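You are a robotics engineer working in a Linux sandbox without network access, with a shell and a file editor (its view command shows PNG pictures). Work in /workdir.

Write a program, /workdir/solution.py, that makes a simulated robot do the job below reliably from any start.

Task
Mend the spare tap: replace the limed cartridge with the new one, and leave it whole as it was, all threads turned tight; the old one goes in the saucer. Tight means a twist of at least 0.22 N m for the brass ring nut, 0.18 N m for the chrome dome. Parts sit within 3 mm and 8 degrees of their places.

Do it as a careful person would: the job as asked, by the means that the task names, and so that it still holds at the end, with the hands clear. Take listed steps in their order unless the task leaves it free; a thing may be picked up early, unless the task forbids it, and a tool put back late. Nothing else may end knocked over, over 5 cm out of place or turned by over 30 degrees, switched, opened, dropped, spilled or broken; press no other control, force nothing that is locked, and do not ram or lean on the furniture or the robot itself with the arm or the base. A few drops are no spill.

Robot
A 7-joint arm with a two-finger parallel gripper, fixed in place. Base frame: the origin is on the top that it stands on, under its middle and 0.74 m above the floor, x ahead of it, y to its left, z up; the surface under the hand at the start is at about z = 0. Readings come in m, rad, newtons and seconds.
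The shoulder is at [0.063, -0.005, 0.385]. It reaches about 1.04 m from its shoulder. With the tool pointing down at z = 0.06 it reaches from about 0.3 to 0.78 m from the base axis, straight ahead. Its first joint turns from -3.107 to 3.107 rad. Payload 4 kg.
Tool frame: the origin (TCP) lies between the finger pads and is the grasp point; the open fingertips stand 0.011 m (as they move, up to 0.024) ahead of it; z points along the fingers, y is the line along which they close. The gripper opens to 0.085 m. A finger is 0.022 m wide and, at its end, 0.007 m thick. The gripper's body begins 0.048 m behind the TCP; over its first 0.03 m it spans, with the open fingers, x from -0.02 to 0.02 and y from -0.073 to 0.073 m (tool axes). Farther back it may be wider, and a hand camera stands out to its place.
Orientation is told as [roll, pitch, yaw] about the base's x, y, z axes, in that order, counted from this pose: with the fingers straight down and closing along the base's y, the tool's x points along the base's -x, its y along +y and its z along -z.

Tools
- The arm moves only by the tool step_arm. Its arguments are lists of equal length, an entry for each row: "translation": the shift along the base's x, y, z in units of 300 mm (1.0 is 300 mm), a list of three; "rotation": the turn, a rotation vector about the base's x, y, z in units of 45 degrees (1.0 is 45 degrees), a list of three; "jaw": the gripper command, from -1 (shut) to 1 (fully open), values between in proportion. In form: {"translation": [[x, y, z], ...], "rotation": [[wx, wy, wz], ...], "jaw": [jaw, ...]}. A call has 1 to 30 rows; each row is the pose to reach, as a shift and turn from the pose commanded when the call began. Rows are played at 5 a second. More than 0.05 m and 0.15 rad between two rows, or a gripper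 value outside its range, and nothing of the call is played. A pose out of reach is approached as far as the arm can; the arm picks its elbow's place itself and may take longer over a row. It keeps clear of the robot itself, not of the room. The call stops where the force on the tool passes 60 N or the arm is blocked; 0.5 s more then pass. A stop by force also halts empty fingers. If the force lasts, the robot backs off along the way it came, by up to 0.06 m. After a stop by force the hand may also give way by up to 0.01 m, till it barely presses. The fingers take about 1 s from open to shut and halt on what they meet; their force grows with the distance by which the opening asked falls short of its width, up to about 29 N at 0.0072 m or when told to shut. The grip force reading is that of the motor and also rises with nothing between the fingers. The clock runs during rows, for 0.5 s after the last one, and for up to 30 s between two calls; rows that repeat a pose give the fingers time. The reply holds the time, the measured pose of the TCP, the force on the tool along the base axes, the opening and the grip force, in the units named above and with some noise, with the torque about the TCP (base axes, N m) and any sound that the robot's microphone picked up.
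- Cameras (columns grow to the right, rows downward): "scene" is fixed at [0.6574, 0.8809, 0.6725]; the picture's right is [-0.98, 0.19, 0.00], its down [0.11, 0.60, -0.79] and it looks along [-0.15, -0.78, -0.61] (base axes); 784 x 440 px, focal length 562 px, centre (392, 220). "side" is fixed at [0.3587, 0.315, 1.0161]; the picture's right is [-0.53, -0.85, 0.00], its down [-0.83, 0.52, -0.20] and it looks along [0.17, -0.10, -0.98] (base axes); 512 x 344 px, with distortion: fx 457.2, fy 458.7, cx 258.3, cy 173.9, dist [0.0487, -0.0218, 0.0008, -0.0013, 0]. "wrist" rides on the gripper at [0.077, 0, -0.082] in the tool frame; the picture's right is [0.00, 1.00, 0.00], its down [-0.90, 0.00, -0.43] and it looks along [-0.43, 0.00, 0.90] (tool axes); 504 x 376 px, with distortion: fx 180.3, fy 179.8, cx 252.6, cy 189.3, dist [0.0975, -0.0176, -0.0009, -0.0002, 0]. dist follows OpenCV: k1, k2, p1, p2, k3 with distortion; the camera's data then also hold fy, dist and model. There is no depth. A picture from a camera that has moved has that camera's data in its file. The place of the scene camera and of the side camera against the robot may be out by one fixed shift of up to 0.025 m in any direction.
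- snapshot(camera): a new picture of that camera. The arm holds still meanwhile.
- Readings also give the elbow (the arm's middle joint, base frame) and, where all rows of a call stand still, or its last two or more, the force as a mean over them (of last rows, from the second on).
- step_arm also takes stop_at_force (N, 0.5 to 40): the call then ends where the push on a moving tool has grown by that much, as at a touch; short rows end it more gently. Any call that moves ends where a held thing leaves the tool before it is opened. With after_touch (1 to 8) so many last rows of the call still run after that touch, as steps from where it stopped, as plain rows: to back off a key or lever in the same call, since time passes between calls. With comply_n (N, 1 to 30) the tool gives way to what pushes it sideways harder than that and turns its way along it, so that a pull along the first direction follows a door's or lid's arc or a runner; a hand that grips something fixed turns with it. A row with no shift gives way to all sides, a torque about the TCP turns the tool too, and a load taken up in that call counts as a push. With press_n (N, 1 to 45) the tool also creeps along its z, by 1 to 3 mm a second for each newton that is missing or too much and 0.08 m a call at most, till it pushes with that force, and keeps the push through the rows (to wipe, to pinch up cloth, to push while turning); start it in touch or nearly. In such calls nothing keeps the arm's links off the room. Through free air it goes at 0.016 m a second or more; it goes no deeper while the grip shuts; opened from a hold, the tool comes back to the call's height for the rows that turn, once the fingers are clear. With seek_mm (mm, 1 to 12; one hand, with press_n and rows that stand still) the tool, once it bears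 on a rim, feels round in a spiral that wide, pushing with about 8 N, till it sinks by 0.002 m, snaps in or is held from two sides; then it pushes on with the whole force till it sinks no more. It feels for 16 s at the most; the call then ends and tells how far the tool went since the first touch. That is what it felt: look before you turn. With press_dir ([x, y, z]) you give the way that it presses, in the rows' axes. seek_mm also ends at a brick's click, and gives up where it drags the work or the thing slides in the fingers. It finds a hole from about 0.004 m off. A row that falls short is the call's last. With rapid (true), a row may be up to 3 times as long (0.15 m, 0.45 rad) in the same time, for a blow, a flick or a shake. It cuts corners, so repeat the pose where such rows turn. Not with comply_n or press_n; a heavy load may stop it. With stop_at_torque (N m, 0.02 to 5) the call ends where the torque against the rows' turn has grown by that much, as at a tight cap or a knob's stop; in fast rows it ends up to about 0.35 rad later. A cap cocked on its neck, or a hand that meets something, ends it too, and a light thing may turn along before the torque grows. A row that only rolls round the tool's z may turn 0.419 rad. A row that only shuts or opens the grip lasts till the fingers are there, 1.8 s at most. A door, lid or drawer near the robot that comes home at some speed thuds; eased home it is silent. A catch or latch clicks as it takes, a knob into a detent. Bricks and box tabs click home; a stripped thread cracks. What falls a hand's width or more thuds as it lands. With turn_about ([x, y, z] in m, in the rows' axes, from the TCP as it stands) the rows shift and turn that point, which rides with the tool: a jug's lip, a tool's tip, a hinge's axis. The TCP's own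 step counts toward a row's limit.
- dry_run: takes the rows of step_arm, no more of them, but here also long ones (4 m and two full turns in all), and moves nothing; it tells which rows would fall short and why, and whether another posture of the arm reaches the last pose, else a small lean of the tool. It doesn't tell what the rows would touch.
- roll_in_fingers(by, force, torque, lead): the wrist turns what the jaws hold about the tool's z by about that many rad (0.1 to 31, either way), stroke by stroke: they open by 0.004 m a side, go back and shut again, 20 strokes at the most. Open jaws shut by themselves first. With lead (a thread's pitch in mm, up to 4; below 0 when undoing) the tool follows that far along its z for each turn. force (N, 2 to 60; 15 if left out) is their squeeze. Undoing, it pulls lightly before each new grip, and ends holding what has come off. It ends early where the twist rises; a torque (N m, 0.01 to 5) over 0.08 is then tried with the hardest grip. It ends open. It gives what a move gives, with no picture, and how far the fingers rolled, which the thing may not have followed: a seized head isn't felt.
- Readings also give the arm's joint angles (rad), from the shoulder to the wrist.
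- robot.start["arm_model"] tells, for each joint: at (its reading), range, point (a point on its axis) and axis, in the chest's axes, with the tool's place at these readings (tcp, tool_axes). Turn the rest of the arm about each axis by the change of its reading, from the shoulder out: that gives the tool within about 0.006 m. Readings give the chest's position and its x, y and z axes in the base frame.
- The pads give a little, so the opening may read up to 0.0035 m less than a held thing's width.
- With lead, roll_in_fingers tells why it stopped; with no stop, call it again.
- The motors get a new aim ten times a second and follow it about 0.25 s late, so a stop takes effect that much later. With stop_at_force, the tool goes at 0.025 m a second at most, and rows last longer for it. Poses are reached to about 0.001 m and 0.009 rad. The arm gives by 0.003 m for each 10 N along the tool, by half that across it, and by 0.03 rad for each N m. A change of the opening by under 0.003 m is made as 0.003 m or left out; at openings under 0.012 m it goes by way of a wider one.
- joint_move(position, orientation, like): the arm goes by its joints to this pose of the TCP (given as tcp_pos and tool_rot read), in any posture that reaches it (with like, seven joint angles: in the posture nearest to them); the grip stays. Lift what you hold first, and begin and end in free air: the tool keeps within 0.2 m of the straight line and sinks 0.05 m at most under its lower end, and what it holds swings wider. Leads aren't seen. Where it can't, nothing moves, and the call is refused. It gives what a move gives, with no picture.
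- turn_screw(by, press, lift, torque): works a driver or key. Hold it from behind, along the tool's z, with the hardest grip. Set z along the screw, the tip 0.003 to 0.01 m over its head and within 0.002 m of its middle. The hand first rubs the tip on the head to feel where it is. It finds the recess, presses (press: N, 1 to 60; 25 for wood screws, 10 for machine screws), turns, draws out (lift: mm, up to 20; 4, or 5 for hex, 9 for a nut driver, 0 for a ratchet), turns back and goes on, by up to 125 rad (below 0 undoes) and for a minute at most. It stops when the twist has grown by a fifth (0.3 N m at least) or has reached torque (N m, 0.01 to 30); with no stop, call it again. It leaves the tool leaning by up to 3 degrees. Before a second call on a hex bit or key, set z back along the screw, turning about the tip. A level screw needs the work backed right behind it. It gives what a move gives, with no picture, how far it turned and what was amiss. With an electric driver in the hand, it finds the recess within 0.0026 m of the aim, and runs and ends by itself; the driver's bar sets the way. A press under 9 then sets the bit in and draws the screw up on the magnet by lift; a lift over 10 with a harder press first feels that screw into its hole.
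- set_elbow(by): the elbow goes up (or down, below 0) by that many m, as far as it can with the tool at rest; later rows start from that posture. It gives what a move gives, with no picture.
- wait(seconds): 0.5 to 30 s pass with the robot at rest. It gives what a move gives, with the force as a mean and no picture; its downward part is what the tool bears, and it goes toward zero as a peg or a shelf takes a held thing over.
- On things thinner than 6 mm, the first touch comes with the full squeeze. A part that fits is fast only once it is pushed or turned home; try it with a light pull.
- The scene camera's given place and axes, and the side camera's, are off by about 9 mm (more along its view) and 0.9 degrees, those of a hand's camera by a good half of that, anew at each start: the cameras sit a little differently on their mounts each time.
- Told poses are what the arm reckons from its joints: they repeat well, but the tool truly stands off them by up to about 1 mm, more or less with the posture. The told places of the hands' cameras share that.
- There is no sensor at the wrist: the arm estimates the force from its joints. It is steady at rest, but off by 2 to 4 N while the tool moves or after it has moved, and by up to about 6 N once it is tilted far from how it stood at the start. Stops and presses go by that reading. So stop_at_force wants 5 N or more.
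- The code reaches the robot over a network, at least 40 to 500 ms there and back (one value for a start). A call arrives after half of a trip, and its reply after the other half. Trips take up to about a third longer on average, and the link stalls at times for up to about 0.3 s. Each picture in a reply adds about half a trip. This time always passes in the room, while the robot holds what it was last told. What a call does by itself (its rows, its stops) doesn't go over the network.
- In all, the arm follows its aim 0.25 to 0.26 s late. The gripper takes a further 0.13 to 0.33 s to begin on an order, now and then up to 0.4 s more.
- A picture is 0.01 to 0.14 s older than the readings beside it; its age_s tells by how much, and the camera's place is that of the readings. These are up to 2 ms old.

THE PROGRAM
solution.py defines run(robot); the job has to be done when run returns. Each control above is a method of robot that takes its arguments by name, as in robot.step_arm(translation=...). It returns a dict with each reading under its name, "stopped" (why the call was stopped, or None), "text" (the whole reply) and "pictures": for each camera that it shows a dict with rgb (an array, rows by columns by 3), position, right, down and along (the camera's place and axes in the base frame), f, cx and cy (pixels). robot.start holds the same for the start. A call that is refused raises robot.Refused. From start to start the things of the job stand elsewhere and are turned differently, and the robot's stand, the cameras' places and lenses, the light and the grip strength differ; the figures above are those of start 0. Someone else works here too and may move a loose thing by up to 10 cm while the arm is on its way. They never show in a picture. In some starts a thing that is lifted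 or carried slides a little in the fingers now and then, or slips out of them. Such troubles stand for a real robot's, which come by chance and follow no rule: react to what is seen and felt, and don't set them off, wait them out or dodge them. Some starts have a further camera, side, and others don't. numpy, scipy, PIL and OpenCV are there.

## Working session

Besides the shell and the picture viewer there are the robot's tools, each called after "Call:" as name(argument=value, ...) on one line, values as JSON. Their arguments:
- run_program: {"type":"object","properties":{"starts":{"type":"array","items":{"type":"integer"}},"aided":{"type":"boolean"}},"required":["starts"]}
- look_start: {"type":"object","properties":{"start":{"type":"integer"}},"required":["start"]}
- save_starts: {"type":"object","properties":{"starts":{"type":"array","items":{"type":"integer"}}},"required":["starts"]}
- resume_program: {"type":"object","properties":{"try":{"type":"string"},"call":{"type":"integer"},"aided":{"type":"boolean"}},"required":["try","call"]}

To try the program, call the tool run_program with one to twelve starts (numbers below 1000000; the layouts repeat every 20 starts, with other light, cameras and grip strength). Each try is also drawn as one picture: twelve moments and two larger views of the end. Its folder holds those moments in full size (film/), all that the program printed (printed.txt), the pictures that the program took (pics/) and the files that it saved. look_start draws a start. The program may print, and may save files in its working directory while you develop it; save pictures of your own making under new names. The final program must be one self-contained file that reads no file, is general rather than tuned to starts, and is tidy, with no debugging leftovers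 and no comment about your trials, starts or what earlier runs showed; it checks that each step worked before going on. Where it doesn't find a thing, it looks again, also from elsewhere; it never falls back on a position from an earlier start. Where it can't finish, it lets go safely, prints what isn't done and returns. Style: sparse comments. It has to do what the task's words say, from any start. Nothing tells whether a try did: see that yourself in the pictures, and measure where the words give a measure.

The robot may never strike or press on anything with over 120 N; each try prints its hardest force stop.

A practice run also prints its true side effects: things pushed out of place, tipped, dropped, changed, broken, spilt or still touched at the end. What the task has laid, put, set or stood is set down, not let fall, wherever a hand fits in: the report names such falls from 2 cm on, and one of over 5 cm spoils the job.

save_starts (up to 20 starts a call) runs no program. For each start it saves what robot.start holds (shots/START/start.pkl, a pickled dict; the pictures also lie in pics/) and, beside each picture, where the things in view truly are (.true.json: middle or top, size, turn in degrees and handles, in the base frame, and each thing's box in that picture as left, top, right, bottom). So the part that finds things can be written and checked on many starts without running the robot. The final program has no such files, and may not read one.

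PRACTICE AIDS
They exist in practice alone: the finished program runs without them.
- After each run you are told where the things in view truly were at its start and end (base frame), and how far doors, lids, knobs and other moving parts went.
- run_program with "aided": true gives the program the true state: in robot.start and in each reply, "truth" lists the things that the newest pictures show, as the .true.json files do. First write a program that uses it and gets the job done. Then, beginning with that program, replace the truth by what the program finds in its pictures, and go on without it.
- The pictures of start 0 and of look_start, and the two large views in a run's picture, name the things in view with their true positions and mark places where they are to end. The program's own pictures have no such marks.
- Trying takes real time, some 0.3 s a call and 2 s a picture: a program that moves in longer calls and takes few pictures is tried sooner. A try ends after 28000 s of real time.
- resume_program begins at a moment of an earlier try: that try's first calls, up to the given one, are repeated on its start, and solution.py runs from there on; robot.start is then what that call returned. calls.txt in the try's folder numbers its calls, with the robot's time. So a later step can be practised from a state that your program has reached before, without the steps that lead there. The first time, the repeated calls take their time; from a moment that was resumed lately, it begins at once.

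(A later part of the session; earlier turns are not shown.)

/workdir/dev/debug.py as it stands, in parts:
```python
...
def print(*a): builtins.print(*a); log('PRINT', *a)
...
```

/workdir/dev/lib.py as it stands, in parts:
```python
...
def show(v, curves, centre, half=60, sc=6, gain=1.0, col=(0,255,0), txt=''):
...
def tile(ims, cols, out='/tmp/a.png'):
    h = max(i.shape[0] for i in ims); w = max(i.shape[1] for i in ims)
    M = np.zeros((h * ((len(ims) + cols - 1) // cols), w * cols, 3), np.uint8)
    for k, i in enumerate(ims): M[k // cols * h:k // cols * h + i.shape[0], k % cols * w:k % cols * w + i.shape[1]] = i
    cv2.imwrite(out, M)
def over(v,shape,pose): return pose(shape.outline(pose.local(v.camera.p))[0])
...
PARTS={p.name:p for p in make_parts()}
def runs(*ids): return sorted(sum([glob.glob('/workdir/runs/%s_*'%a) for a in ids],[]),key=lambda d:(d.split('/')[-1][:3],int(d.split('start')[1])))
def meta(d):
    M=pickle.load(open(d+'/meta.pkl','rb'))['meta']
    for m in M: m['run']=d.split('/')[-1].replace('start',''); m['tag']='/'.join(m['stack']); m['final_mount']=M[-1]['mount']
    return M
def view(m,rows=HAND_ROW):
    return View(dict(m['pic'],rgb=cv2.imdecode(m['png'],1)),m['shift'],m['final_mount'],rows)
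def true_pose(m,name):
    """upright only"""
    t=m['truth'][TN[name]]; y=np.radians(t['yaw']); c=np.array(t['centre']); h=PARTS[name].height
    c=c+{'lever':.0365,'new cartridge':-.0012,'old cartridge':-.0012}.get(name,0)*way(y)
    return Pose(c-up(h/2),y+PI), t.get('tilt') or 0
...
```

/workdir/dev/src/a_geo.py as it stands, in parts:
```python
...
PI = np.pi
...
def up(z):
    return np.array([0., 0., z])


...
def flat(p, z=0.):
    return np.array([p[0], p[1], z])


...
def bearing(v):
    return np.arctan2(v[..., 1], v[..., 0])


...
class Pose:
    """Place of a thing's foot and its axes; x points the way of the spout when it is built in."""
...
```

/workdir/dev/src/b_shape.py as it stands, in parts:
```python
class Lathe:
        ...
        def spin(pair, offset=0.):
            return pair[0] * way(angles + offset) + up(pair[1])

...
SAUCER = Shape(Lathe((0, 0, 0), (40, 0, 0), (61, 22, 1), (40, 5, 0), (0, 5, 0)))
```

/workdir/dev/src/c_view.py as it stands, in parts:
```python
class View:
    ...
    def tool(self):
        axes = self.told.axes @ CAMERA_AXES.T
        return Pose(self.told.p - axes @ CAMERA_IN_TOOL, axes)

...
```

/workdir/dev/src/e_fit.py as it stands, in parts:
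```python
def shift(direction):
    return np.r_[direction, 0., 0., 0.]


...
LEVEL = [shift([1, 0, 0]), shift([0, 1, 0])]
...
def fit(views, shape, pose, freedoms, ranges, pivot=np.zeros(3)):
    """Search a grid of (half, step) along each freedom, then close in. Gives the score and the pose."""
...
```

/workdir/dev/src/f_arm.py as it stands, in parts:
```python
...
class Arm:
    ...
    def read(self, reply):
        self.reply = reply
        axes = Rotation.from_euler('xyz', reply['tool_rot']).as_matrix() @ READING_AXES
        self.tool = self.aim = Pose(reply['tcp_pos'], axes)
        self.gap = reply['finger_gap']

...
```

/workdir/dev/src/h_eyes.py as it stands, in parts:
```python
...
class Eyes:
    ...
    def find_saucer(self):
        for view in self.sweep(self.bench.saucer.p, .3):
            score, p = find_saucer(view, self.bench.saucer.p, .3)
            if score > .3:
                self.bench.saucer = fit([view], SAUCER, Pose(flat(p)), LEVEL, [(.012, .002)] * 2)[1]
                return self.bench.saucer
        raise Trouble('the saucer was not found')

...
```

View /tmp/a.png

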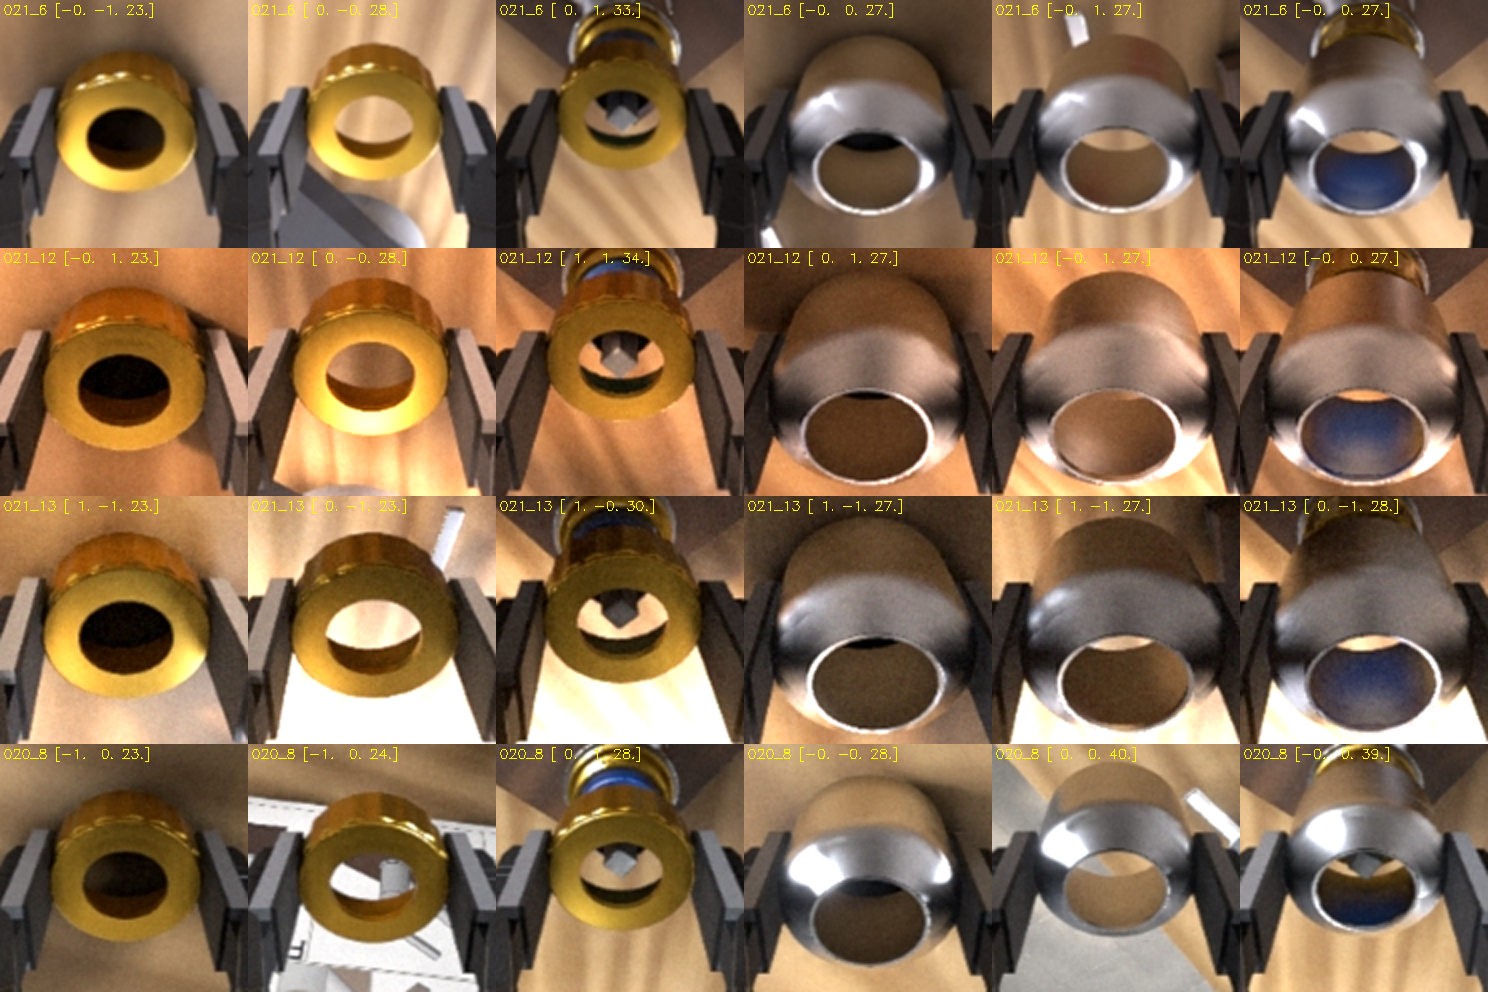

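```bash
cd /workdir && cat > dev/t_hold.py <<'E'
exec(open('/workdir/dev/lib.py').read())
import collections,time
R=collections.defaultdict(list)
for d in runs('020','021'):
    M=meta(d); cnt=collections.Counter()
    for m in M:
        if not m['held'] or 'held' not in m['tag'] or 'recover' in m['tag']: continue
        key=(m['held'],m['stack'][0],m['stack'][-1]); cnt[key]+=1
        if cnt[key]>1: continue
        part=PARTS[m['held']]; v=view(m); tool=Pose(m['p'],m['R'])
        if tool.axes[2,2]>-.95: continue
        h=bearing(tool.axes[:,1])+PI/2
        g=Pose(tool(m['foot']),h-m['twist'])
        x,y,z=tool.axes.T
        t0=time.time()
        piv=up(part.grip-.012)
        s,P=fit([v],part.shape,Pose(g.p+.007*z,g.axes),[shift(z),shift(x),spin(y)],[(.011,.001),(.004,.002),(.3,.1)],piv)
        s1,P1=fit([v],part.shape,Pose(g.p+.007*z,g.axes),[shift(z)],[(.011,.001)],piv)
        T,t=true_pose(m,m['held']); c=up(part.height/2)
        e=(P(c)-T(c))@tool.axes*1000; e1=(P1(c)-T(c))@tool.axes*1000
        R[(m['held'],m['stack'][-1])].append([s,*e,np.degrees(P.tilt)-t,s1,*e1])
        if abs(e).max()>2.5 or abs(np.degrees(P.tilt)-t)>5 or abs(e1).max()>2.5: print(m['run'],m['n'],key,'%.2f'%s,e,'tilt %.0f/%d'%(np.degrees(P.tilt),t),'%.2f'%s1,e1,'slide',(T.p-g.p)@tool.axes*1000)
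for k,r in sorted(R.items()):
    r=np.array(r); print(k,len(r),'min',r[:,[0,5]].min(0),'med',np.median(r,0),'sd',r.std(0))
E
python3 dev/t_hold.py
```

```text
020_5 14 ('lever', 'take_off lever', 'held0') 1.23 [-2.76 -0.15  5.57] tilt 1/0 1.09 [ 0.14 -0.15  2.55] slide [-0.14  0.15  0.  ]
020_5 15 ('lever', 'take_off lever', 'held1') 1.21 [-3.59  0.19  6.77] tilt 9/0 1.00 [-0.06  0.19  1.5 ] slide [ 0.06 -0.19  0.  ]
020_5 16 ('lever', 'take_off lever', 'held2') 1.32 [-7.33 -0.29  7.33] tilt 1/0 0.95 [ 0.1  -0.29  2.57] slide [-0.1   0.29 -0.2 ]
020_5 24 ('nut', 'take_off nut', 'held0') 0.90 [ 4.98 -0.21 -2.18] tilt 3/0 0.89 [ 0.53 -0.21  1.56] slide [-0.53  0.21 -0.25]
020_5 53 ('lever', 'put_on lever', 'held0') 1.30 [-3.08 -0.19  3.88] tilt 3/0 1.26 [ 0.41 -0.19  1.33] slide [-0.41  0.19  0.  ]
020_5 54 ('lever', 'put_on lever', 'held1') 1.19 [-0.63 -0.07  2.63] tilt 2/0 1.06 [ 0.95 -0.07  1.64] slide [-0.95  0.07  0.3 ]
020_5 56 ('lever', 'put_on lever', 'held2') 1.31 [-2.68  0.22  6.44] tilt 9/0 0.97 [ 0.72  0.22 -2.23] slide [-0.72 -0.22 -0.2 ]
020_8 14 ('lever', 'take_off lever', 'held0') 1.38 [-1.1  -0.28  2.72] tilt 4/0 1.13 [ 0.15 -0.28  1.09] slide [-0.15  0.28  0.1 ]
020_8 15 ('lever', 'take_off lever', 'held1') 1.33 [-5.45 -0.42  8.03] tilt 10/0 1.15 [-0.48 -0.42  1.96] slide [ 0.48  0.42 -0.09]
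020_8 16 ('lever', 'take_off lever', 'held2') 1.03 [-2.    0.08  3.73] tilt 3/0 0.89 [0.41 0.08 1.4 ] slide [-0.41 -0.08  0.4 ]
020_8 20 ('dome', 'take_off dome', 'held1') 0.93 [ 2.69  0.35 -2.86] tilt 2/0 0.79 [ 0.66  0.35 -0.85] slide [-0.66 -0.35 -0.4 ]
020_8 21 ('dome', 'take_off dome', 'held2') 0.95 [ 1.25 -0.06 -3.22] tilt 1/1 0.80 [-0.7  -0.06 -1.01] slide [0.7  0.06 1.7 ]
020_8 25 ('nut', 'take_off nut', 'held1') 0.97 [ 2.24  0.6  -3.46] tilt 2/1 0.93 [ 0.05  0.6  -0.34] slide [-0.05 -0.6   1.15]
020_8 99 ('lever', 'put_on lever', 'held0') 1.21 [-1.31  0.47  5.03] tilt 12/0 1.11 [0.25 0.47 2.15] slide [-0.25 -0.47  0.3 ]
020_8 100 ('lever', 'put_on lever', 'held1') 1.14 [-3.63  0.32  7.28] tilt 9/0 0.94 [0.05 0.32 2.04] slide [-0.05 -0.32  0.4 ]
020_8 102 ('lever', 'put_on lever', 'held2') 1.36 [-3.94 -0.09  6.52] tilt 9/1 1.10 [-0.09 -0.09  1.97] slide [ 0.09  0.09 -0.1 ]
020_19 15 ('lever', 'take_off lever', 'held1') 1.14 [-0.84  0.79  3.37] tilt 0/0 1.08 [0.25 0.79 2.94] slide [-0.25 -0.79  0.  ]
020_19 16 ('lever', 'take_off lever', 'held2') 1.11 [-1.53 -0.14  2.95] tilt 1/0 0.93 [ 0.31 -0.14  1.51] slide [-0.31  0.14 -0.2 ]
020_19 19 ('dome', 'take_off dome', 'held0') 1.25 [-3.2  -0.56  2.85] tilt 0/0 1.19 [ 0.7  -0.56 -1.96] slide [-0.7   0.56  0.4 ]
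020_19 30 ('old cartridge', 'discard old cartridge', 'held0') 0.94 [ 1.49 -0.33 -4.19] tilt 4/0 0.90 [-0.07 -0.33  1.32] slide [ 0.07  0.33 -0.2 ]
020_19 31 ('old cartridge', 'discard old cartridge', 'held1') 0.86 [ 0.73 -0.28  5.66] tilt 7/0 0.83 [-0.52 -0.28 -1.26] slide [0.52 0.28 0.2 ]
020_19 32 ('old cartridge', 'discard old cartridge', 'held2') 0.98 [ 0.4  -0.99 -3.22] tilt 0/0 0.97 [ 0.11 -0.99 -2.98] slide [-0.11  0.99 -0.51]
020_19 34 ('new cartridge', 'put_on new cartridge', 'held0') 1.11 [-2.16 -0.27  1.06] tilt 1/0 1.10 [-0.27 -0.27 -3.57] slide [0.27 0.27 0.  ]
020_19 35 ('new cartridge', 'put_on new cartridge', 'held1') 1.19 [-0.33 -0.14 -2.68] tilt 3/0 1.18 [ 0.12 -0.14 -1.78] slide [-0.12  0.14  0.1 ]
020_19 46 ('dome', 'put_on dome', 'held0') 1.24 [-2.68 -0.91  1.58] tilt 0/0 1.24 [-0.68 -0.91 -0.55] slide [0.68 0.91 0.3 ]
020_19 49 ('dome', 'put_on dome', 'held2') 1.41 [ 1.24 -0.73 -2.54] tilt 2/0 1.30 [-0.79 -0.73 -0.85] slide [ 0.79  0.73 -0.4 ]
020_19 52 ('lever', 'put_on lever', 'held0') 1.17 [-1.93 -0.89  2.54] tilt 3/0 1.07 [ 0.03 -0.89  1.9 ] slide [-0.03  0.89  0.1 ]
020_19 53 ('lever', 'put_on lever', 'held1') 1.07 [-4.14 -0.26  4.12] tilt 2/0 0.89 [-0.66 -0.26  1.13] slide [0.66 0.26 0.2 ]
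020_19 55 ('lever', 'put_on lever', 'held2') 1.23 [-4.77  0.61  6.83] tilt 1/0 1.14 [-0.05  0.61  2.35] slide [ 0.05 -0.61  0.1 ]
021_0 15 ('lever', 'take_off lever', 'held1') 1.00 [-3.23 -0.28  3.93] tilt 1/0 0.91 [ 1.07 -0.28  2.69] slide [-1.07  0.28  0.5 ]
021_0 16 ('lever', 'take_off lever', 'held2') 1.30 [-5.96  0.41  7.76] tilt 7/0 0.97 [1.04 0.41 1.03] slide [-1.04 -0.41  0.4 ]
021_0 19 ('dome', 'take_off dome', 'held0') 1.12 [-2.29 -0.08  3.18] tilt 1/0 0.99 [ 0.95 -0.08  0.72] slide [-0.95  0.08  0.4 ]
021_0 20 ('dome', 'take_off dome', 'held1') 1.01 [ 2.68 -0.16 -1.36] tilt 2/0 0.84 [ 0.95 -0.16  2.58] slide [-0.95  0.16 -2.  ]
021_0 24 ('nut', 'take_off nut', 'held0') 0.98 [-0.37 -0.06  2.57] tilt 1/0 0.85 [ 1.47 -0.06 -0.12] slide [-1.47  0.06  0.25]
021_0 25 ('nut', 'take_off nut', 'held1') 0.85 [-3.41 -0.74 10.91] tilt 9/1 0.75 [ 0.83 -0.74 -0.57] slide [-0.83  0.74 -2.55]
021_0 31 ('old cartridge', 'discard old cartridge', 'held0') 0.98 [-3.79  0.21  8.98] tilt 10/2 0.93 [-1.19  0.21  4.33] slide [ 1.19 -0.21 -0.78]
021_0 32 ('old cartridge', 'discard old cartridge', 'held1') 0.90 [-2.19 -0.08 16.33] tilt 7/2 0.80 [-1.15 -0.08 15.32] slide [ 1.15  0.08 -0.38]
021_0 33 ('old cartridge', 'discard old cartridge', 'held2') 0.74 [-2.93 -0.43  3.72] tilt 0/2 0.72 [-0.93 -0.43  0.79] slide [ 0.93  0.43 -0.03]
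021_0 35 ('new cartridge', 'put_on new cartridge', 'held0') 1.07 [-2.65  0.33  1.91] tilt 2/0 1.03 [0.5  0.33 0.71] slide [-0.5  -0.33 -0.1 ]
021_0 41 ('nut', 'put_on nut', 'held0') 1.28 [-2.59 -0.54  2.12] tilt 0/0 1.22 [-0.58 -0.54  0.36] slide [ 0.58  0.54 -0.05]
021_0 54 ('lever', 'put_on lever', 'held1') 1.18 [-6.02 -0.67  7.5 ] tilt 10/0 0.88 [ 0.93 -0.67  0.05] slide [-0.93  0.67 -0.3 ]
021_1 14 ('lever', 'take_off lever', 'held0') 1.32 [-3.68 -0.1   5.73] tilt 2/0 1.08 [ 0.32 -0.1   2.86] slide [-0.32  0.1   0.2 ]
021_1 15 ('lever', 'take_off lever', 'held1') 1.28 [0.12 0.1  2.99] tilt 3/0 1.14 [0.73 0.1  2.19] slide [-0.73 -0.1  -0.  ]
021_1 19 ('dome', 'take_off dome', 'held0') 1.02 [-0.24  0.26  1.17] tilt 6/0 0.91 [ 0.16  0.26 -0.85] slide [-0.16 -0.26  0.1 ]
021_1 25 ('nut', 'take_off nut', 'held1') 1.08 [-3.01 -0.42  2.24] tilt 1/0 1.03 [-0.72 -0.42  0.06] slide [0.72 0.42 1.94]
021_1 30 ('old cartridge', 'discard old cartridge', 'held0') 0.92 [-0.71  0.67  2.57] tilt 11/0 0.78 [0.63 0.67 0.31] slide [-0.63 -0.67 -0.3 ]
021_1 31 ('old cartridge', 'discard old cartridge', 'held1') 1.05 [ 1.47 -0.43 10.25] tilt 9/0 0.87 [ 0.52 -0.43  0.49] slide [-0.52  0.43 -0.16]
021_1 32 ('old cartridge', 'discard old cartridge', 'held2') 0.78 [ 1.93 -0.07 -2.95] tilt 0/1 0.80 [ 0.05 -0.07  0.2 ] slide [-0.05  0.07 -0.44]
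021_1 34 ('new cartridge', 'put_on new cartridge', 'held0') 1.04 [ 0.8  -0.22 -5.03] tilt 4/0 0.99 [-0.63 -0.22  0.28] slide [0.63 0.22 0.1 ]
021_1 35 ('new cartridge', 'put_on new cartridge', 'held1') 1.14 [-3.42 -0.42  6.47] tilt 3/0 1.07 [-0.82 -0.42  0.99] slide [0.82 0.42 0.2 ]
021_1 37 ('new cartridge', 'put_on new cartridge', 'held2') 1.09 [ 0.01 -0.08  2.87] tilt 0/0 1.09 [-0.23 -0.08  3.17] slide [ 0.23  0.08 -0.3 ]
021_1 47 ('dome', 'put_on dome', 'held1') 0.94 [ 2.08 -0.32 -2.74] tilt 1/0 0.89 [ 0.51 -0.32  0.2 ] slide [-0.51  0.32  0.1 ]
021_1 55 ('lever', 'put_on lever', 'held2') 1.27 [-1.19  0.7   3.46] tilt 5/0 1.16 [0.32 0.7  1.21] slide [-0.32 -0.7   0.1 ]
021_2 14 ('lever', 'take_off lever', 'held0') 1.25 [-0.47  0.17  2.86] tilt 4/0 1.15 [1.38 0.17 0.48] slide [-1.38 -0.17  0.21]
021_2 15 ('lever', 'take_off lever', 'held1') 1.26 [-0.56  0.38  3.21] tilt 3/0 1.03 [1.46 0.38 0.58] slide [-1.46 -0.38  0.11]
021_2 16 ('lever', 'take_off lever', 'held2') 1.03 [-5.52 -0.69  4.43] tilt 1/4 0.86 [ 1.05 -0.69 -0.25] slide [-1.05  0.69  2.7 ]
021_2 19 ('dome', 'take_off dome', 'held0') 1.06 [-3.07 -0.51  3.82] tilt 2/0 0.97 [ 0.2  -0.51  1.06] slide [-0.2   0.51 -0.  ]
021_2 21 ('dome', 'take_off dome', 'held2') 1.09 [-2.47  0.71  2.54] tilt 1/0 1.08 [-0.4   0.71  0.73] slide [ 0.4  -0.71  1.4 ]
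021_2 36 ('new cartridge', 'put_on new cartridge', 'held0') 0.81 [-4.06 -0.07  6.3 ] tilt 1/0 0.78 [ 0.17 -0.07 -0.55] slide [-0.17  0.07  0.  ]
021_2 37 ('new cartridge', 'put_on new cartridge', 'held1') 0.95 [-4.15  0.32  5.66] tilt 1/0 0.83 [-0.16  0.32 -0.84] slide [ 0.16 -0.32  0.4 ]
021_2 39 ('new cartridge', 'put_on new cartridge', 'held2') 1.01 [-3.89  0.53  6.51] tilt 3/0 0.91 [-0.35  0.53 -0.83] slide [ 0.35 -0.53  3.4 ]
021_2 57 ('lever', 'put_on lever', 'held1') 1.24 [-3.56  0.21  7.62] tilt 16/0 1.03 [0.88 0.21 1.73] slide [-0.88 -0.21 -0.1 ]
021_2 59 ('lever', 'put_on lever', 'held2') 0.98 [-3.38 -0.06  1.72] tilt 2/3 0.77 [ 0.5  -0.06 -1.29] slide [-0.5   0.06  2.1 ]
021_3 14 ('lever', 'take_off lever', 'held0') 1.36 [-1.94  0.75  3.5 ] tilt 6/0 1.27 [0.3  0.75 1.47] slide [-0.3  -0.75  0.4 ]
021_3 15 ('lever', 'take_off lever', 'held1') 1.26 [-0.65  0.17  2.93] tilt 6/0 1.20 [0.57 0.17 1.73] slide [-0.57 -0.17  0.4 ]
021_3 16 ('lever', 'take_off lever', 'held2') 1.33 [-2.41  0.5   4.77] tilt 4/0 1.26 [0.61 0.5  1.94] slide [-0.61 -0.5  -0.  ]
021_3 23 ('dome', 'take_off dome', 'held1') 0.69 [-3.63 -0.12 17.68] tilt 4/18 0.58 [-7.38 -0.12 19.41] slide [  7.38   0.12 -13.6 ]
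021_3 24 ('dome', 'take_off dome', 'held2') 0.62 [-6.23 -0.33  7.52] tilt 24/22 0.43 [-7.47 -0.33 23.45] slide [  7.47   0.33 -13.2 ]
021_3 35 ('old cartridge', 'discard old cartridge', 'held0') 1.02 [-0.81  0.56 15.38] tilt 12/0 0.99 [0.61 0.56 8.64] slide [-0.61 -0.56  0.03]
021_3 36 ('old cartridge', 'discard old cartridge', 'held1') 1.00 [13.31 -0.12  5.42] tilt 17/0 0.88 [ 0.36 -0.12 -0.73] slide [-0.36  0.12 -0.21]
021_3 39 ('new cartridge', 'put_on new cartridge', 'held0') 1.02 [ 0.49 -1.1  -2.22] tilt 6/0 1.01 [-0.74 -1.1  -0.23] slide [ 0.74  1.1  -0.1 ]
021_3 42 ('new cartridge', 'put_on new cartridge', 'held2') 1.10 [-3.85 -0.26  5.35] tilt 1/0 1.00 [ 0.38 -0.26 -0.33] slide [-0.38  0.26 -0.3 ]
021_3 78 ('lever', 'put_on lever', 'held0') 1.57 [-1.91 -0.16  3.77] tilt 2/0 1.39 [ 0.05 -0.16  2.15] slide [-0.05  0.16  0.1 ]
021_3 79 ('lever', 'put_on lever', 'held1') 1.32 [-1.53  0.46  3.87] tilt 2/0 1.08 [0.84 0.46 2.06] slide [-0.84 -0.46  0.  ]
021_4 14 ('lever', 'take_off lever', 'held0') 0.99 [-4.74  0.78  6.25] tilt 5/0 0.90 [-0.03  0.78  0.93] slide [ 0.03 -0.78  0.2 ]
021_4 15 ('lever', 'take_off lever', 'held1') 0.97 [-5.44  0.45  7.53] tilt 13/0 0.71 [0.42 0.45 0.36] slide [-0.42 -0.45  0.7 ]
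021_4 16 ('lever', 'take_off lever', 'held2') 1.01 [-2.11  0.59  3.42] tilt 5/0 0.97 [0.67 0.59 1.6 ] slide [-0.67 -0.59 -0.6 ]
021_4 20 ('dome', 'take_off dome', 'held1') 0.90 [ 2.18 -0.6  -2.59] tilt 1/1 0.84 [ 0.48 -0.6  -1.21] slide [-0.48  0.6  -0.1 ]
021_4 24 ('nut', 'take_off nut', 'held0') 0.74 [2.1  0.19 1.99] tilt 11/0 0.73 [-0.35  0.19  1.09] slide [ 0.35 -0.19 -0.45]
021_4 35 ('new cartridge', 'put_on new cartridge', 'held0') 0.95 [-3.19  0.38  3.84] tilt 2/0 0.85 [ 1.09  0.38 -0.87] slide [-1.09 -0.38  0.2 ]
021_4 36 ('new cartridge', 'put_on new cartridge', 'held1') 1.01 [-2.57  0.05  3.95] tilt 2/0 0.86 [ 1.71  0.05 -3.03] slide [-1.71 -0.05 -0.1 ]
021_4 95 ('dome', 'put_on dome', 'held1') 1.13 [ 1.37  0.64 -2.89] tilt 1/0 1.03 [-0.11  0.64 -0.91] slide [ 0.11 -0.64  0.4 ]
021_4 100 ('lever', 'put_on lever', 'held0') 1.18 [-0.52  0.45  3.02] tilt 6/0 1.11 [-0.27  0.45  1.74] slide [ 0.27 -0.45  0.2 ]
021_4 101 ('lever', 'put_on lever', 'held1') 1.08 [-6.35  0.34  9.63] tilt 9/0 0.93 [0.02 0.34 1.89] slide [-0.02 -0.34  0.3 ]
021_4 103 ('lever', 'put_on lever', 'held2') 0.96 [-6.04  0.47  5.56] tilt 1/0 0.86 [-0.43  0.47  1.14] slide [ 0.43 -0.47 -0.2 ]
021_6 27 ('lever', 'take_off lever', 'held0') 1.25 [-2.3   0.16  6.08] tilt 12/0 1.02 [1.   0.16 1.42] slide [-1.   -0.16  0.31]
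021_6 28 ('lever', 'take_off lever', 'held1') 1.19 [-2.54  0.41  5.88] tilt 11/0 1.04 [0.81 0.41 1.38] slide [-0.81 -0.41  0.31]
021_6 29 ('lever', 'take_off lever', 'held2') 1.15 [0.26 0.4  3.06] tilt 0/0 1.06 [1.11 0.4  2.18] slide [-1.11 -0.4  -0.49]
021_6 34 ('dome', 'take_off dome', 'held2') 1.16 [-3.39 -0.86  4.37] tilt 0/0 1.14 [ 0.11 -0.86 -0.33] slide [-0.11  0.86  0.2 ]
021_6 43 ('old cartridge', 'discard old cartridge', 'held0') 0.81 [ 2.53  0.19 -1.78] tilt 1/0 0.77 [0.44 0.19 8.55] slide [-0.44 -0.19 -0.24]
021_6 44 ('old cartridge', 'discard old cartridge', 'held1') 0.87 [10.37  0.64 18.12] tilt 10/0 0.69 [ 0.98  0.64 -0.21] slide [-0.98 -0.64  0.02]
021_6 45 ('old cartridge', 'discard old cartridge', 'held2') 0.62 [-1.14  0.06  2.77] tilt 1/0 0.59 [ 0.83  0.06 -0.39] slide [-0.83 -0.06 -0.04]
021_6 47 ('new cartridge', 'put_on new cartridge', 'held0') 0.93 [-3.79  0.59  6.16] tilt 0/0 0.88 [ 0.26  0.59 -1.38] slide [-0.26 -0.59 -0.1 ]
021_6 48 ('new cartridge', 'put_on new cartridge', 'held1') 1.12 [-3.84 -0.05  7.47] tilt 0/0 1.03 [ 0.04 -0.05 -1.03] slide [-0.04  0.05 -0.4 ]
021_6 84 ('dome', 'put_on dome', 'held2') 1.25 [-1.75 -0.24  2.77] tilt 0/0 1.19 [-0.15 -0.24  1.22] slide [0.15 0.24 0.1 ]
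021_6 89 ('lever', 'put_on lever', 'held0') 1.42 [-1.13  0.15  3.71] tilt 3/0 1.32 [0.07 0.15 2.63] slide [-0.07 -0.15  0.3 ]
021_6 90 ('lever', 'put_on lever', 'held1') 1.24 [-5.18 -0.23 10.05] tilt 14/0 1.05 [ 0.62 -0.23  2.55] slide [-0.62  0.23  0.2 ]
021_7 19 ('lever', 'take_off lever', 'held0') 1.31 [-6.1   0.55  7.97] tilt 9/0 1.11 [0.32 0.55 1.61] slide [-0.32 -0.55  0.2 ]
021_7 20 ('lever', 'take_off lever', 'held1') 1.29 [-0.96  0.81  2.87] tilt 3/0 1.03 [0.67 0.81 1.48] slide [-0.67 -0.81  0.4 ]
021_7 21 ('lever', 'take_off lever', 'held2') 1.23 [-6.64  0.49  7.88] tilt 1/0 1.00 [0.55 0.49 2.44] slide [-0.55 -0.49  0.  ]
021_7 26 ('dome', 'take_off dome', 'held2') 1.26 [-2.95 -0.52  2.25] tilt 1/0 1.22 [ 0.36 -0.52 -0.32] slide [-0.36  0.52  2.5 ]
021_7 41 ('new cartridge', 'put_on new cartridge', 'held0') 0.99 [ 0.82 -0.21 -3.37] tilt 4/0 0.95 [ 1.27 -0.21 -2.35] slide [-1.27  0.21 -0.2 ]
021_7 42 ('new cartridge', 'put_on new cartridge', 'held1') 1.16 [-2.52 -0.42  3.66] tilt 1/0 1.05 [ 1.47 -0.42 -2.71] slide [-1.47  0.42 -0.1 ]
021_7 44 ('new cartridge', 'put_on new cartridge', 'held2') 0.98 [ 0.69 -0.52 -3.2 ] tilt 4/0 0.94 [ 1.07 -0.52 -2.07] slide [-1.07  0.52 -0.5 ]
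021_7 56 ('dome', 'put_on dome', 'held2') 1.26 [-2.8   0.02  2.63] tilt 0/0 1.19 [0.19 0.02 0.76] slide [-0.19 -0.02  0.  ]
021_7 59 ('lever', 'put_on lever', 'held0') 1.24 [-0.77 -0.08  3.64] tilt 4/0 1.03 [ 0.43 -0.08  2.19] slide [-0.43  0.08  0.  ]
021_7 60 ('lever', 'put_on lever', 'held1') 1.18 [-0.84 -0.45  3.07] tilt 3/0 1.01 [ 0.44 -0.45  1.76] slide [-0.44  0.45  0.3 ]
021_7 62 ('lever', 'put_on lever', 'held2') 1.39 [-1.06 -0.23  2.86] tilt 4/0 1.08 [ 0.17 -0.23  2.86] slide [-0.17  0.23 -0.1 ]
021_9 14 ('lever', 'take_off lever', 'held0') 1.09 [-4.58  0.1   4.65] tilt 5/0 1.00 [-0.23  0.1   1.94] slide [ 0.23 -0.1  -0.  ]
021_9 15 ('lever', 'take_off lever', 'held1') 1.22 [-1.7   0.76  4.79] tilt 3/0 0.98 [0.58 0.76 2.91] slide [-0.58 -0.76 -0.1 ]
021_9 16 ('lever', 'take_off lever', 'held2') 1.15 [-4.6   0.96  5.65] tilt 3/0 1.07 [0.3  0.96 2.08] slide [-0.3  -0.96 -0.7 ]
021_9 20 ('dome', 'take_off dome', 'held1') 0.89 [0.68 0.21 1.48] tilt 0/0 0.87 [-0.7   0.21  2.63] slide [ 0.7  -0.21  0.5 ]
021_9 36 ('new cartridge', 'put_on new cartridge', 'held0') 1.06 [ 0.35 -0.24 -2.49] tilt 0/0 1.06 [ 0.47 -0.24 -2.55] slide [-0.47  0.24 -0.  ]
021_9 37 ('new cartridge', 'put_on new cartridge', 'held1') 1.13 [-0.23 -0.39 -2.77] tilt 5/0 1.06 [ 0.74 -0.39 -1.99] slide [-0.74  0.39  0.3 ]
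021_9 39 ('new cartridge', 'put_on new cartridge', 'held2') 0.91 [-1.61 -0.12  3.43] tilt 1/0 0.80 [ 1.08 -0.12 -0.81] slide [-1.08  0.12 -0.31]
021_9 48 ('dome', 'put_on dome', 'held0') 1.21 [-5.28 -0.05  4.17] tilt 1/0 1.15 [-0.67 -0.05  0.9 ] slide [0.67 0.05 0.1 ]
021_9 55 ('lever', 'put_on lever', 'held1') 1.15 [-1.48  0.06  4.27] tilt 1/0 0.99 [0.18 0.06 2.59] slide [-0.18 -0.06  0.8 ]
021_9 57 ('lever', 'put_on lever', 'held2') 1.27 [-2.27 -0.03  4.42] tilt 3/0 1.08 [-0.49 -0.03  3.41] slide [0.49 0.03 0.1 ]
021_10 14 ('lever', 'take_off lever', 'held0') 1.24 [-0.54 -0.13  2.85] tilt 0/0 1.17 [ 0.56 -0.13  1.93] slide [-0.56  0.13  0.4 ]
021_10 15 ('lever', 'take_off lever', 'held1') 1.19 [-3.75  0.48  5.55] tilt 5/0 1.11 [0.02 0.48 1.79] slide [-0.02 -0.48 -0.1 ]
021_10 16 ('lever', 'take_off lever', 'held2') 1.26 [-1.55  0.08  3.14] tilt 4/0 1.04 [0.67 0.08 1.33] slide [-0.67 -0.08 -0.2 ]
021_10 53 ('lever', 'put_on lever', 'held0') 1.15 [-1.32  0.5   2.92] tilt 1/0 1.12 [-0.37  0.5   2.11] slide [ 0.37 -0.5   0.2 ]
021_10 54 ('lever', 'put_on lever', 'held1') 1.20 [-1.26 -0.48  2.67] tilt 3/0 1.11 [-0.46 -0.48  1.66] slide [0.46 0.48 0.4 ]
021_10 56 ('lever', 'put_on lever', 'held2') 1.28 [-2.24  0.19  4.38] tilt 3/0 1.13 [0.3  0.19 1.24] slide [-0.3  -0.19 -0.3 ]
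021_11 15 ('lever', 'take_off lever', 'held1') 1.29 [-3.76  0.5   4.98] tilt 4/0 1.11 [-0.1   0.5   1.62] slide [ 0.1 -0.5 -0.2]
021_11 16 ('lever', 'take_off lever', 'held2') 1.13 [-3.85  0.76  5.46] tilt 5/0 1.08 [0.38 0.76 1.81] slide [-0.38 -0.76 -0.  ]
021_11 31 ('old cartridge', 'discard old cartridge', 'held1') 1.02 [ 0.16  0.52 16.19] tilt 6/0 0.84 [-1.08  0.52 14.12] slide [ 1.08 -0.52  0.13]
021_11 37 ('new cartridge', 'put_on new cartridge', 'held2') 1.30 [-1.45  0.04  1.67] tilt 1/0 1.20 [ 0.45  0.04 -2.87] slide [-0.45 -0.04  0.5 ]
021_11 52 ('lever', 'put_on lever', 'held0') 1.27 [-1.68 -0.04  3.51] tilt 1/0 1.10 [ 0.64 -0.04  1.13] slide [-0.64  0.04 -0.  ]
021_11 53 ('lever', 'put_on lever', 'held1') 1.22 [-1.96  0.25  2.96] tilt 5/0 1.02 [0.22 0.25 1.33] slide [-0.22 -0.25  0.8 ]
021_11 55 ('lever', 'put_on lever', 'held2') 1.25 [-0.82  0.67  3.44] tilt 2/0 1.00 [0.77 0.67 1.97] slide [-0.77 -0.67 -0.1 ]
021_12 14 ('lever', 'take_off lever', 'held0') 1.24 [-3.37 -0.56  3.27] tilt 3/0 1.05 [ 0.45 -0.56  2.37] slide [-0.45  0.56  0.5 ]
021_12 15 ('lever', 'take_off lever', 'held1') 1.13 [-3.71 -0.45  6.15] tilt 9/0 0.98 [ 0.66 -0.45  2.51] slide [-0.66  0.45  0.1 ]
021_12 26 ('nut', 'take_off nut', 'held0') 0.89 [-0.63 -0.42  3.48] tilt 6/0 0.87 [-0.81 -0.42  2.23] slide [ 0.81  0.42 -0.55]
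021_12 79 ('lever', 'put_on lever', 'held2') 1.38 [-0.96  0.08  2.64] tilt 3/0 1.20 [0.58 0.08 2.27] slide [-0.58 -0.08 -0.4 ]
021_13 26 ('lever', 'take_off lever', 'held1') 1.28 [-2.87  0.13  4.44] tilt 3/0 1.18 [0.29 0.13 1.31] slide [-0.29 -0.13  0.5 ]
021_13 35 ('nut', 'take_off nut', 'held0') 0.85 [ 3.32  0.38 -1.67] tilt 4/0 0.86 [-0.81  0.38  1.9 ] slide [ 0.81 -0.38 -0.35]
021_13 47 ('new cartridge', 'put_on new cartridge', 'held1') 1.19 [ 0.88  0.27 -3.52] tilt 5/0 1.17 [-0.22  0.27 -0.48] slide [ 0.22 -0.27 -0.2 ]
021_13 49 ('new cartridge', 'put_on new cartridge', 'held2') 1.18 [-3.81  0.31  2.57] tilt 2/0 1.05 [-1.35  0.31  0.35] slide [ 1.35 -0.31 -0.6 ]
021_13 86 ('lever', 'put_on lever', 'held1') 1.22 [-1.98  0.91  4.59] tilt 6/0 1.14 [0.   0.91 1.99] slide [-0.   -0.91  0.2 ]
021_13 88 ('lever', 'put_on lever', 'held2') 1.17 [0.2  0.69 2.54] tilt 0/0 1.16 [-0.3   0.69  2.73] slide [ 0.3  -0.69 -0.4 ]
('dome', 'held0') 30 min [1.02 0.91] med [ 1.26 -0.21  0.14  1.2   2.72  1.22  0.15  0.14  0.39] sd [0.15 1.65 0.51 1.36 1.47 0.15 0.58 0.51 0.82]
('dome', 'held1') 30 min [0.69 0.58] med [ 1.13  1.17 -0.03 -1.54  1.28  0.98 -0.1  -0.03  0.36] sd [0.14 1.14 0.44 3.63 2.95 0.15 1.44 0.44 3.61]
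('dome', 'held2') 30 min [0.62 0.43] med [ 1.19 -0.08 -0.    0.61  0.69  1.14  0.   -0.    0.19] sd [0.15 1.8  0.46 2.14 1.06 0.17 1.45 0.46 4.26]
('lever', 'held0') 30 min [0.99 0.9 ] med [ 1.25 -1.32  0.12  2.97  2.58  1.11  0.2   0.12  1.7 ] sd [0.12 1.67 0.41 1.68 3.02 0.12 0.42 0.41 0.92]
('lever', 'held1') 30 min [0.97 0.71] med [ 1.2  -2.26  0.18  4.36  3.72  1.03  0.38  0.18  1.73] sd [0.09 1.85 0.43 2.23 4.24 0.1  0.48 0.43 0.68]
('lever', 'held2') 29 min [0.96 0.77] med [ 1.23 -2.11  0.22  3.46  2.81  1.04  0.38  0.22  1.6 ] sd [0.13 2.13 0.46 1.93 2.55 0.12 0.46 0.46 1.2 ]
('new cartridge', 'held0') 15 min [0.81 0.78] med [ 1.06 -0.86 -0.14  0.44  1.78  1.03 -0.01 -0.14 -0.96] sd [0.13 1.8  0.38 3.2  1.53 0.14 0.67 0.38 1.19]
('new cartridge', 'held1') 15 min [0.95 0.83] med [ 1.19 -1.76 -0.12  0.88  2.12  1.15  0.12 -0.12 -1.35] sd [0.09 1.52 0.23 3.34 1.42 0.12 0.65 0.23 1.05]
('new cartridge', 'held2') 15 min [0.91 0.8 ] med [ 1.1  -1.02 -0.12  1.91  1.43  1.07  0.33 -0.12 -0.81] sd [0.11 1.43 0.37 2.46 1.16 0.12 0.64 0.37 1.42]
('nut', 'held0') 30 min [0.73 0.72] med [ 1.16 -0.31 -0.05  1.13  1.06  1.11  0.1  -0.05  0.33] sd [0.33 1.45 0.41 1.13 2.24 0.33 0.54 0.41 0.87]
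('nut', 'held1') 30 min [0.72 0.67] med [ 1.09 -1.17  0.03  0.62  1.43  1.05  0.12  0.03 -0.52] sd [0.18 1.19 0.41 2.14 1.62 0.17 0.71 0.41 0.73]
('nut', 'held2') 30 min [0.93 0.92] med [ 1.19 -1.1  -0.14  0.7   1.68  1.14 -0.03 -0.14 -0.26] sd [0.16 0.68 0.43 0.78 0.96 0.16 0.58 0.43 0.83]
('old cartridge', 'held0') 6 min [0.81 0.77] med [0.96 0.32 0.2  0.39 6.22 0.9  0.18 0.2  2.83] sd [0.07 2.08 0.32 6.99 4.88 0.08 0.73 0.32 3.42]
('old cartridge', 'held1') 6 min [0.86 0.69] med [ 0.95  1.1  -0.1  13.22  7.88  0.83 -0.08 -0.1   0.14] sd [0.08 5.73 0.4  5.17 4.06 0.06 0.81 0.4  7.17]
('old cartridge', 'held2') 6 min [0.62 0.59] med [ 0.82  0.35 -0.04 -1.4   0.17  0.79  0.08 -0.04 -0.1 ] sd [0.11 1.58 0.51 2.69 1.01 0.12 0.66 0.51 1.51]
```

```bash
cd /workdir && for s in 6 7 13; do echo == $s; awk '/> take_off/{exit} {print}' runs/021_start$s/log.txt | grep -v "^ *\. \|pic \|TRUTH" | cut -c1-130 | sed 's/cpu.*//' | grep -v "find_blue\|find_saucer" | head -42; done; grep -h "< fit_board" runs/02*/log.txt | awk '{printf "%.2f ", substr($3,2)} END{print ""}' | fold -w 200
```

```text
== 6
 > survey ()
  > likely_places ()
  < likely_places ([0.535  0.2445 0.0195] [0.703 0.405 0.014] [0.367 0.084 0.025] [0.25   0.4205 0.43  ]) 
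  < fit (0.5302 P(0.5156 0.1540 0.0000 y56.9 t0)) 
  < fit (0.5303 P(0.5157 0.1540 0.0000 y56.9 t0)) 
  < fit (0.5905 P(0.5808 0.1556 0.0000 y-139.5 t0)) 
  < fit (0.6409 P(0.5481 0.1325 0.0000 y49.8 t0)) 
  > calibrate_on ( P(0.5481 0.1325 0.0000 y49.8 t0))
   < find_mark (0.0192 [0.5441 0.1415 0.182 ] 1.1908) 
   < find_mark (-0.0031 [0.5512 0.1386 0.182 ] 1.4745) 
  < fit (0.5370 P(0.5166 0.1552 0.0000 y56.9 t0)) 
  < fit (0.5370 P(0.5166 0.1552 0.0000 y56.8 t0)) 
  < fit (0.5261 P(0.5160 0.1561 0.0000 y55.5 t0)) 
  < fit (0.6499 P(0.5899 0.1558 0.0000 y-128.3 t0)) 
  > calibrate_on ( P(0.5899 0.1558 0.0000 y-128.3 t0))
   < find_mark (0.0093 [0.6075 0.1586 0.182 ] 0.9192) 
   < find_mark (0.0131 [0.5934 0.153  0.182 ] 1.4327) 
  < fit (0.1920 P(0.0123 0.1577 0.0000 y-63.0 t0)) 
  < fit (0.4544 P(0.5121 0.1545 0.0000 y56.0 t0)) 
  < fit (0.4317 P(0.5302 0.1883 0.0000 y-121.6 t0)) 
  < fit (0.4318 P(0.5095 0.1546 0.0000 y58.7 t0)) 
  > calibrate_on ( P(0.5121 0.1545 0.0000 y56.0 t0))
   < find_mark (0.3392 [0.5137 0.1534 0.182 ] 0.9768) 
   < find_mark (0.5231 [0.5126 0.1541 0.182 ] 1.0244) 
   < find_mark (0.2521 [0.517 0.155 0.182] 0.9867) 
   < find_mark (0.3777 [0.5099 0.1561 0.182 ] 0.9719) 
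   < find_mark (0.5442 [0.5127 0.1523 0.182 ] 1.0019) 
   < find_mark (0.4725 [0.5128 0.1525 0.182 ] 0.9937) 
   < find_mark (0.5534 [0.5139 0.1532 0.182 ] 0.9853) 
   < find_mark (0.3728 [0.5124 0.1488 0.182 ] 1.0294) 
   < calibrate ([ 0.0025  0.0031 -0.0077  0.0011 -0.0146  0.0067] [0.513  0.1532 0.    ] [0.0329 0.0976 0.206  0.2956 0.2107 0.114
  < calibrate_on P(0.5130 0.1532 0.0000 y56.0 t0) 
  > fit_board ( P(0.5130 0.1532 0.0000 y56.0 t0))
   < fit (0.6743 P(0.5135 0.1533 0.0000 y56.1 t0)) 
  < fit_board (0.6743 P(0.5135 0.1533 0.0000 y56.1 t0)) 
== 7
 > survey ()
  > likely_places ()
  < likely_places ([0.563  0.2    0.0195] [0.763 0.36  0.014] [0.363 0.04  0.025] [0.3105 0.3398 0.43  ]) 
  < fit (0.6040 P(0.4726 0.2362 0.0000 y58.1 t0)) 
  < fit (0.6038 P(0.4722 0.2362 0.0000 y57.9 t0)) 
  < fit (0.6042 P(0.4934 0.2700 0.0000 y-122.1 t0)) 
  < fit (0.2268 P(0.4500 0.0229 0.0000 y-1.1 t0)) 
  > calibrate_on ( P(0.4934 0.2700 0.0000 y-122.1 t0))
   < find_mark (0.0149 [0.5017 0.2582 0.182 ] -1.3047) 
   < find_mark (-0.0087 [0.4809 0.277  0.182 ] 4.0950) 
  < fit (0.6488 P(0.4717 0.2360 0.0000 y58.5 t0)) 
  < fit (0.6488 P(0.4717 0.2360 0.0000 y58.5 t0)) 
  < fit (0.6486 P(0.4716 0.2358 0.0000 y58.6 t0)) 
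  < fit (0.2269 P(0.4504 0.0253 0.0000 y-5.8 t0)) 
  > calibrate_on ( P(0.4717 0.2360 0.0000 y58.5 t0))
   < find_mark (0.3343 [0.468  0.2395 0.182 ] 0.9829) 
   < find_mark (0.5268 [0.4685 0.2392 0.182 ] 1.0471) 
   < find_mark (0.2070 [0.4683 0.239  0.182 ] 1.0174) 
   < find_mark (0.4102 [0.4714 0.2376 0.182 ] 1.0010) 
   < find_mark (0.5270 [0.4708 0.2376 0.182 ] 1.0427) 
   < find_mark (0.4442 [0.4715 0.2408 0.182 ] 1.0467) 
   < find_mark (0.5550 [0.471  0.2406 0.182 ] 1.0075) 
   < find_mark (0.2998 [0.471  0.2405 0.182 ] 1.0271) 
   < calibrate ([-0.0001 -0.0009 -0.0002  0.0035  0.0067  0.0035] [0.4701 0.2391 0.    ] [0.026  0.068  0.0225 0.2308 0.2356 0.082
  < calibrate_on P(0.4701 0.2391 0.0000 y58.5 t0) 
  > fit_board ( P(0.4701 0.2391 0.0000 y58.5 t0))
   < fit (0.7830 P(0.4706 0.2390 0.0000 y58.6 t0)) 
  < fit_board (0.7830 P(0.4706 0.2390 0.0000 y58.6 t0)) 
== 13
 > survey ()
  > likely_places ()
  < likely_places ([0.614  0.232  0.0195] [0.793 0.38  0.014] [0.435 0.084 0.025] [0.5421 0.2529 0.43  ]) 
  < fit (0.4608 P(0.5487 0.1882 0.0000 y53.9 t0)) 
  < fit (0.7294 P(0.5914 0.1568 0.0000 y47.5 t0)) 
  < fit (0.4608 P(0.5487 0.1882 0.0000 y53.9 t0)) 
  < fit (0.4472 P(0.2725 0.5651 0.0000 y134.6 t0)) 
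  > calibrate_on ( P(0.5914 0.1568 0.0000 y47.5 t0))
   < find_mark (0.0288 [0.5923 0.1737 0.182 ] 0.9058) 
   < find_mark (-0.0163 [0.5856 0.166  0.182 ] 0.6464) 
   < find_mark (0.0029 [0.6147 0.1753 0.182 ] 4.6145) 
   < find_mark (0.0023 [0.5884 0.185  0.182 ] 4.1102) 
   < find_mark (-0.0135 [0.5769 0.162  0.182 ] -1.2875) 
   < find_mark (0.0365 [0.6104 0.1682 0.182 ] 0.8587) 
   < find_mark (0.0347 [0.6144 0.1747 0.182 ] 1.0897) 
   < find_mark (0.0199 [0.6074 0.1573 0.182 ] 0.2098) 
   < calibrate ([ 0.0208  0.0032 -0.063  -0.0345 -0.0247 -0.0005] [0.601  0.1662 0.    ] [0.0055 0.2122 0.149 ]) 
  < fit (0.5330 P(0.5568 0.1983 0.0000 y53.7 t0)) 
  < fit (0.5092 P(0.5548 0.1979 0.0000 y55.6 t0)) 
  < fit (0.5327 P(0.5805 0.2305 0.0000 y-126.3 t0)) 
  < fit (0.2979 P(0.4660 0.1436 0.0000 y7.6 t0)) 
  > calibrate_on ( P(0.5568 0.1983 0.0000 y53.7 t0))
   < find_mark (0.2892 [0.5627 0.1812 0.182 ] 0.9123) 
   < find_mark (0.5333 [0.5632 0.1831 0.182 ] 0.9651) 
   < find_mark (0.2470 [0.5578 0.1808 0.182 ] 0.9497) 
   < find_mark (0.5127 [0.5613 0.1954 0.182 ] 0.9361) 
   < find_mark (0.5508 [0.5566 0.1985 0.182 ] 0.9621) 
   < find_mark (0.4782 [0.5464 0.1863 0.182 ] 0.9024) 
   < find_mark (0.5620 [0.5465 0.1848 0.182 ] 0.9196) 
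   < find_mark (0.3969 [0.5472 0.1909 0.182 ] 0.9600) 
   < calibrate ([-0.0069  0.0005  0.0105 -0.0014 -0.0082  0.0002] [0.5558 0.1886 0.    ] [0.0267 0.0684 0.1254 0.0775 0.0941 0.018
  < calibrate_on P(0.5558 0.1886 0.0000 y53.7 t0) 
  > fit_board ( P(0.5558 0.1886 0.0000 y53.7 t0))
   < fit (0.8055 P(0.5561 0.1882 0.0000 y53.7 t0)) 
  < fit_board (0.8055 P(0.5561 0.1882 0.0000 y53.7 t0)) 
1.15 1.15 1.17 1.16 1.15 1.10 1.14 1.10 0.96 0.90 0.91 0.89 0.88 0.88 0.85 0.89 0.91 0.75 0.91 0.93 0.95 0.90 0.88 0.90 0.92 0.92 0.92 0.96 0.79 0.80 0.77 0.78 0.76 0.79 0.76 0.77 0.77 0.62 0.72 0.70 
0.69 0.68 0.67 0.69 0.67 0.71 0.60 0.86 0.86 0.85 0.84 0.86 0.89 0.89 0.91 0.81 1.06 1.07 1.09 1.05 1.06 1.08 1.08 1.09 0.94 1.10 1.09 1.10 1.08 1.06 1.06 1.09 1.05 1.07 0.81 0.81 0.83 0.82 0.78 0.78 
0.79 0.76 0.80 0.81 0.72 0.72 0.71 0.72 0.72 0.73 0.77 0.79 0.79 0.68 0.92 0.91 0.94 0.92 0.95 0.93 0.96 0.94 0.93 0.96 0.82 0.89 0.89 0.89 0.90 0.90 0.90 0.94 0.90 0.91 0.72 0.67 0.70 0.67 0.69 0.70 
0.73 0.70 0.72 0.70 0.56 0.53 0.56 0.87 0.57 0.54 0.59 0.30 0.58 0.60 0.58 0.55 0.78 0.81 0.79 0.81 0.79 0.80 0.80 0.84 0.71 0.74 0.74 0.74 0.70 0.68 0.72 0.70 0.74 0.65 
```

```bash
cd /workdir && python3 - <<'E'
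exec(open('/workdir/dev/lib.py').read())
ims=[]
for d in runs('021'):
    M=meta(d)
    m=[m for m in M if 'find_saucer' in m['tag']][0]; v=view(m)
    T=flat(m['truth']['scrap']['top'])
    s,p=find_saucer(v,T,.3); s2,P=fit([v],SAUCER,Pose(flat(p)),LEVEL,[(.012,.002)]*2)
    print(m['run'],'%.2f'%s,(p-T)[:2]*1000,'%.2f'%s2,(P.p-T)[:2]*1000)
    if m['run'] in('021_6','021_11','021_10'): ims.append(show(v,[over(v,SAUCER,P)],T,70,3))
M=meta(runs('021')[4])
for d in runs('021'):
    M=meta(d)
    m=[m for m in M if 'inspect new' in m['tag']][0]; v=view(m); T,_=true_pose(m,'new cartridge')
    ims.append(show(v,[T(np.array([[-.0192,0,.03]]))],T([0,0,.04]),35,6,txt=m['run']))
tile(ims[:3],3,'/tmp/b.png'); tile(ims[3:],4)
E
```

```text
021_0 0.12 [-65. -30.] 0.21 [-69.38 -38.5 ]
021_1 0.70 [-15.  10.] 1.20 [ 0.4  -1.28]
021_2 0.03 [-200. -215.] 0.56 [-193.64 -203.12]
021_3 0.55 [-15.  -5.] 1.04 [-0.34 -0.5 ]
021_4 0.09 [-190. -125.] 0.41 [-185.88 -132.88]
021_6 0.31 [-40. -20.] 0.22 [-50.9  -17.22]
021_7 0.05 [-80. -45.] 0.23 [-86.5  -54.26]
021_9 0.10 [-205. -180.] 0.51 [-207.38 -186.5 ]
021_10 0.01 [-225.  -60.] 0.28 [-224.52  -51.36]
021_11 0.48 [-35. -15.] 0.33 [-23.   -11.72]
021_12 0.08 [-125. -110.] 0.58 [-121.02 -102.98]
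021_13 0.10 [-190. -155.] 0.42 [-198.84 -163.12]
```

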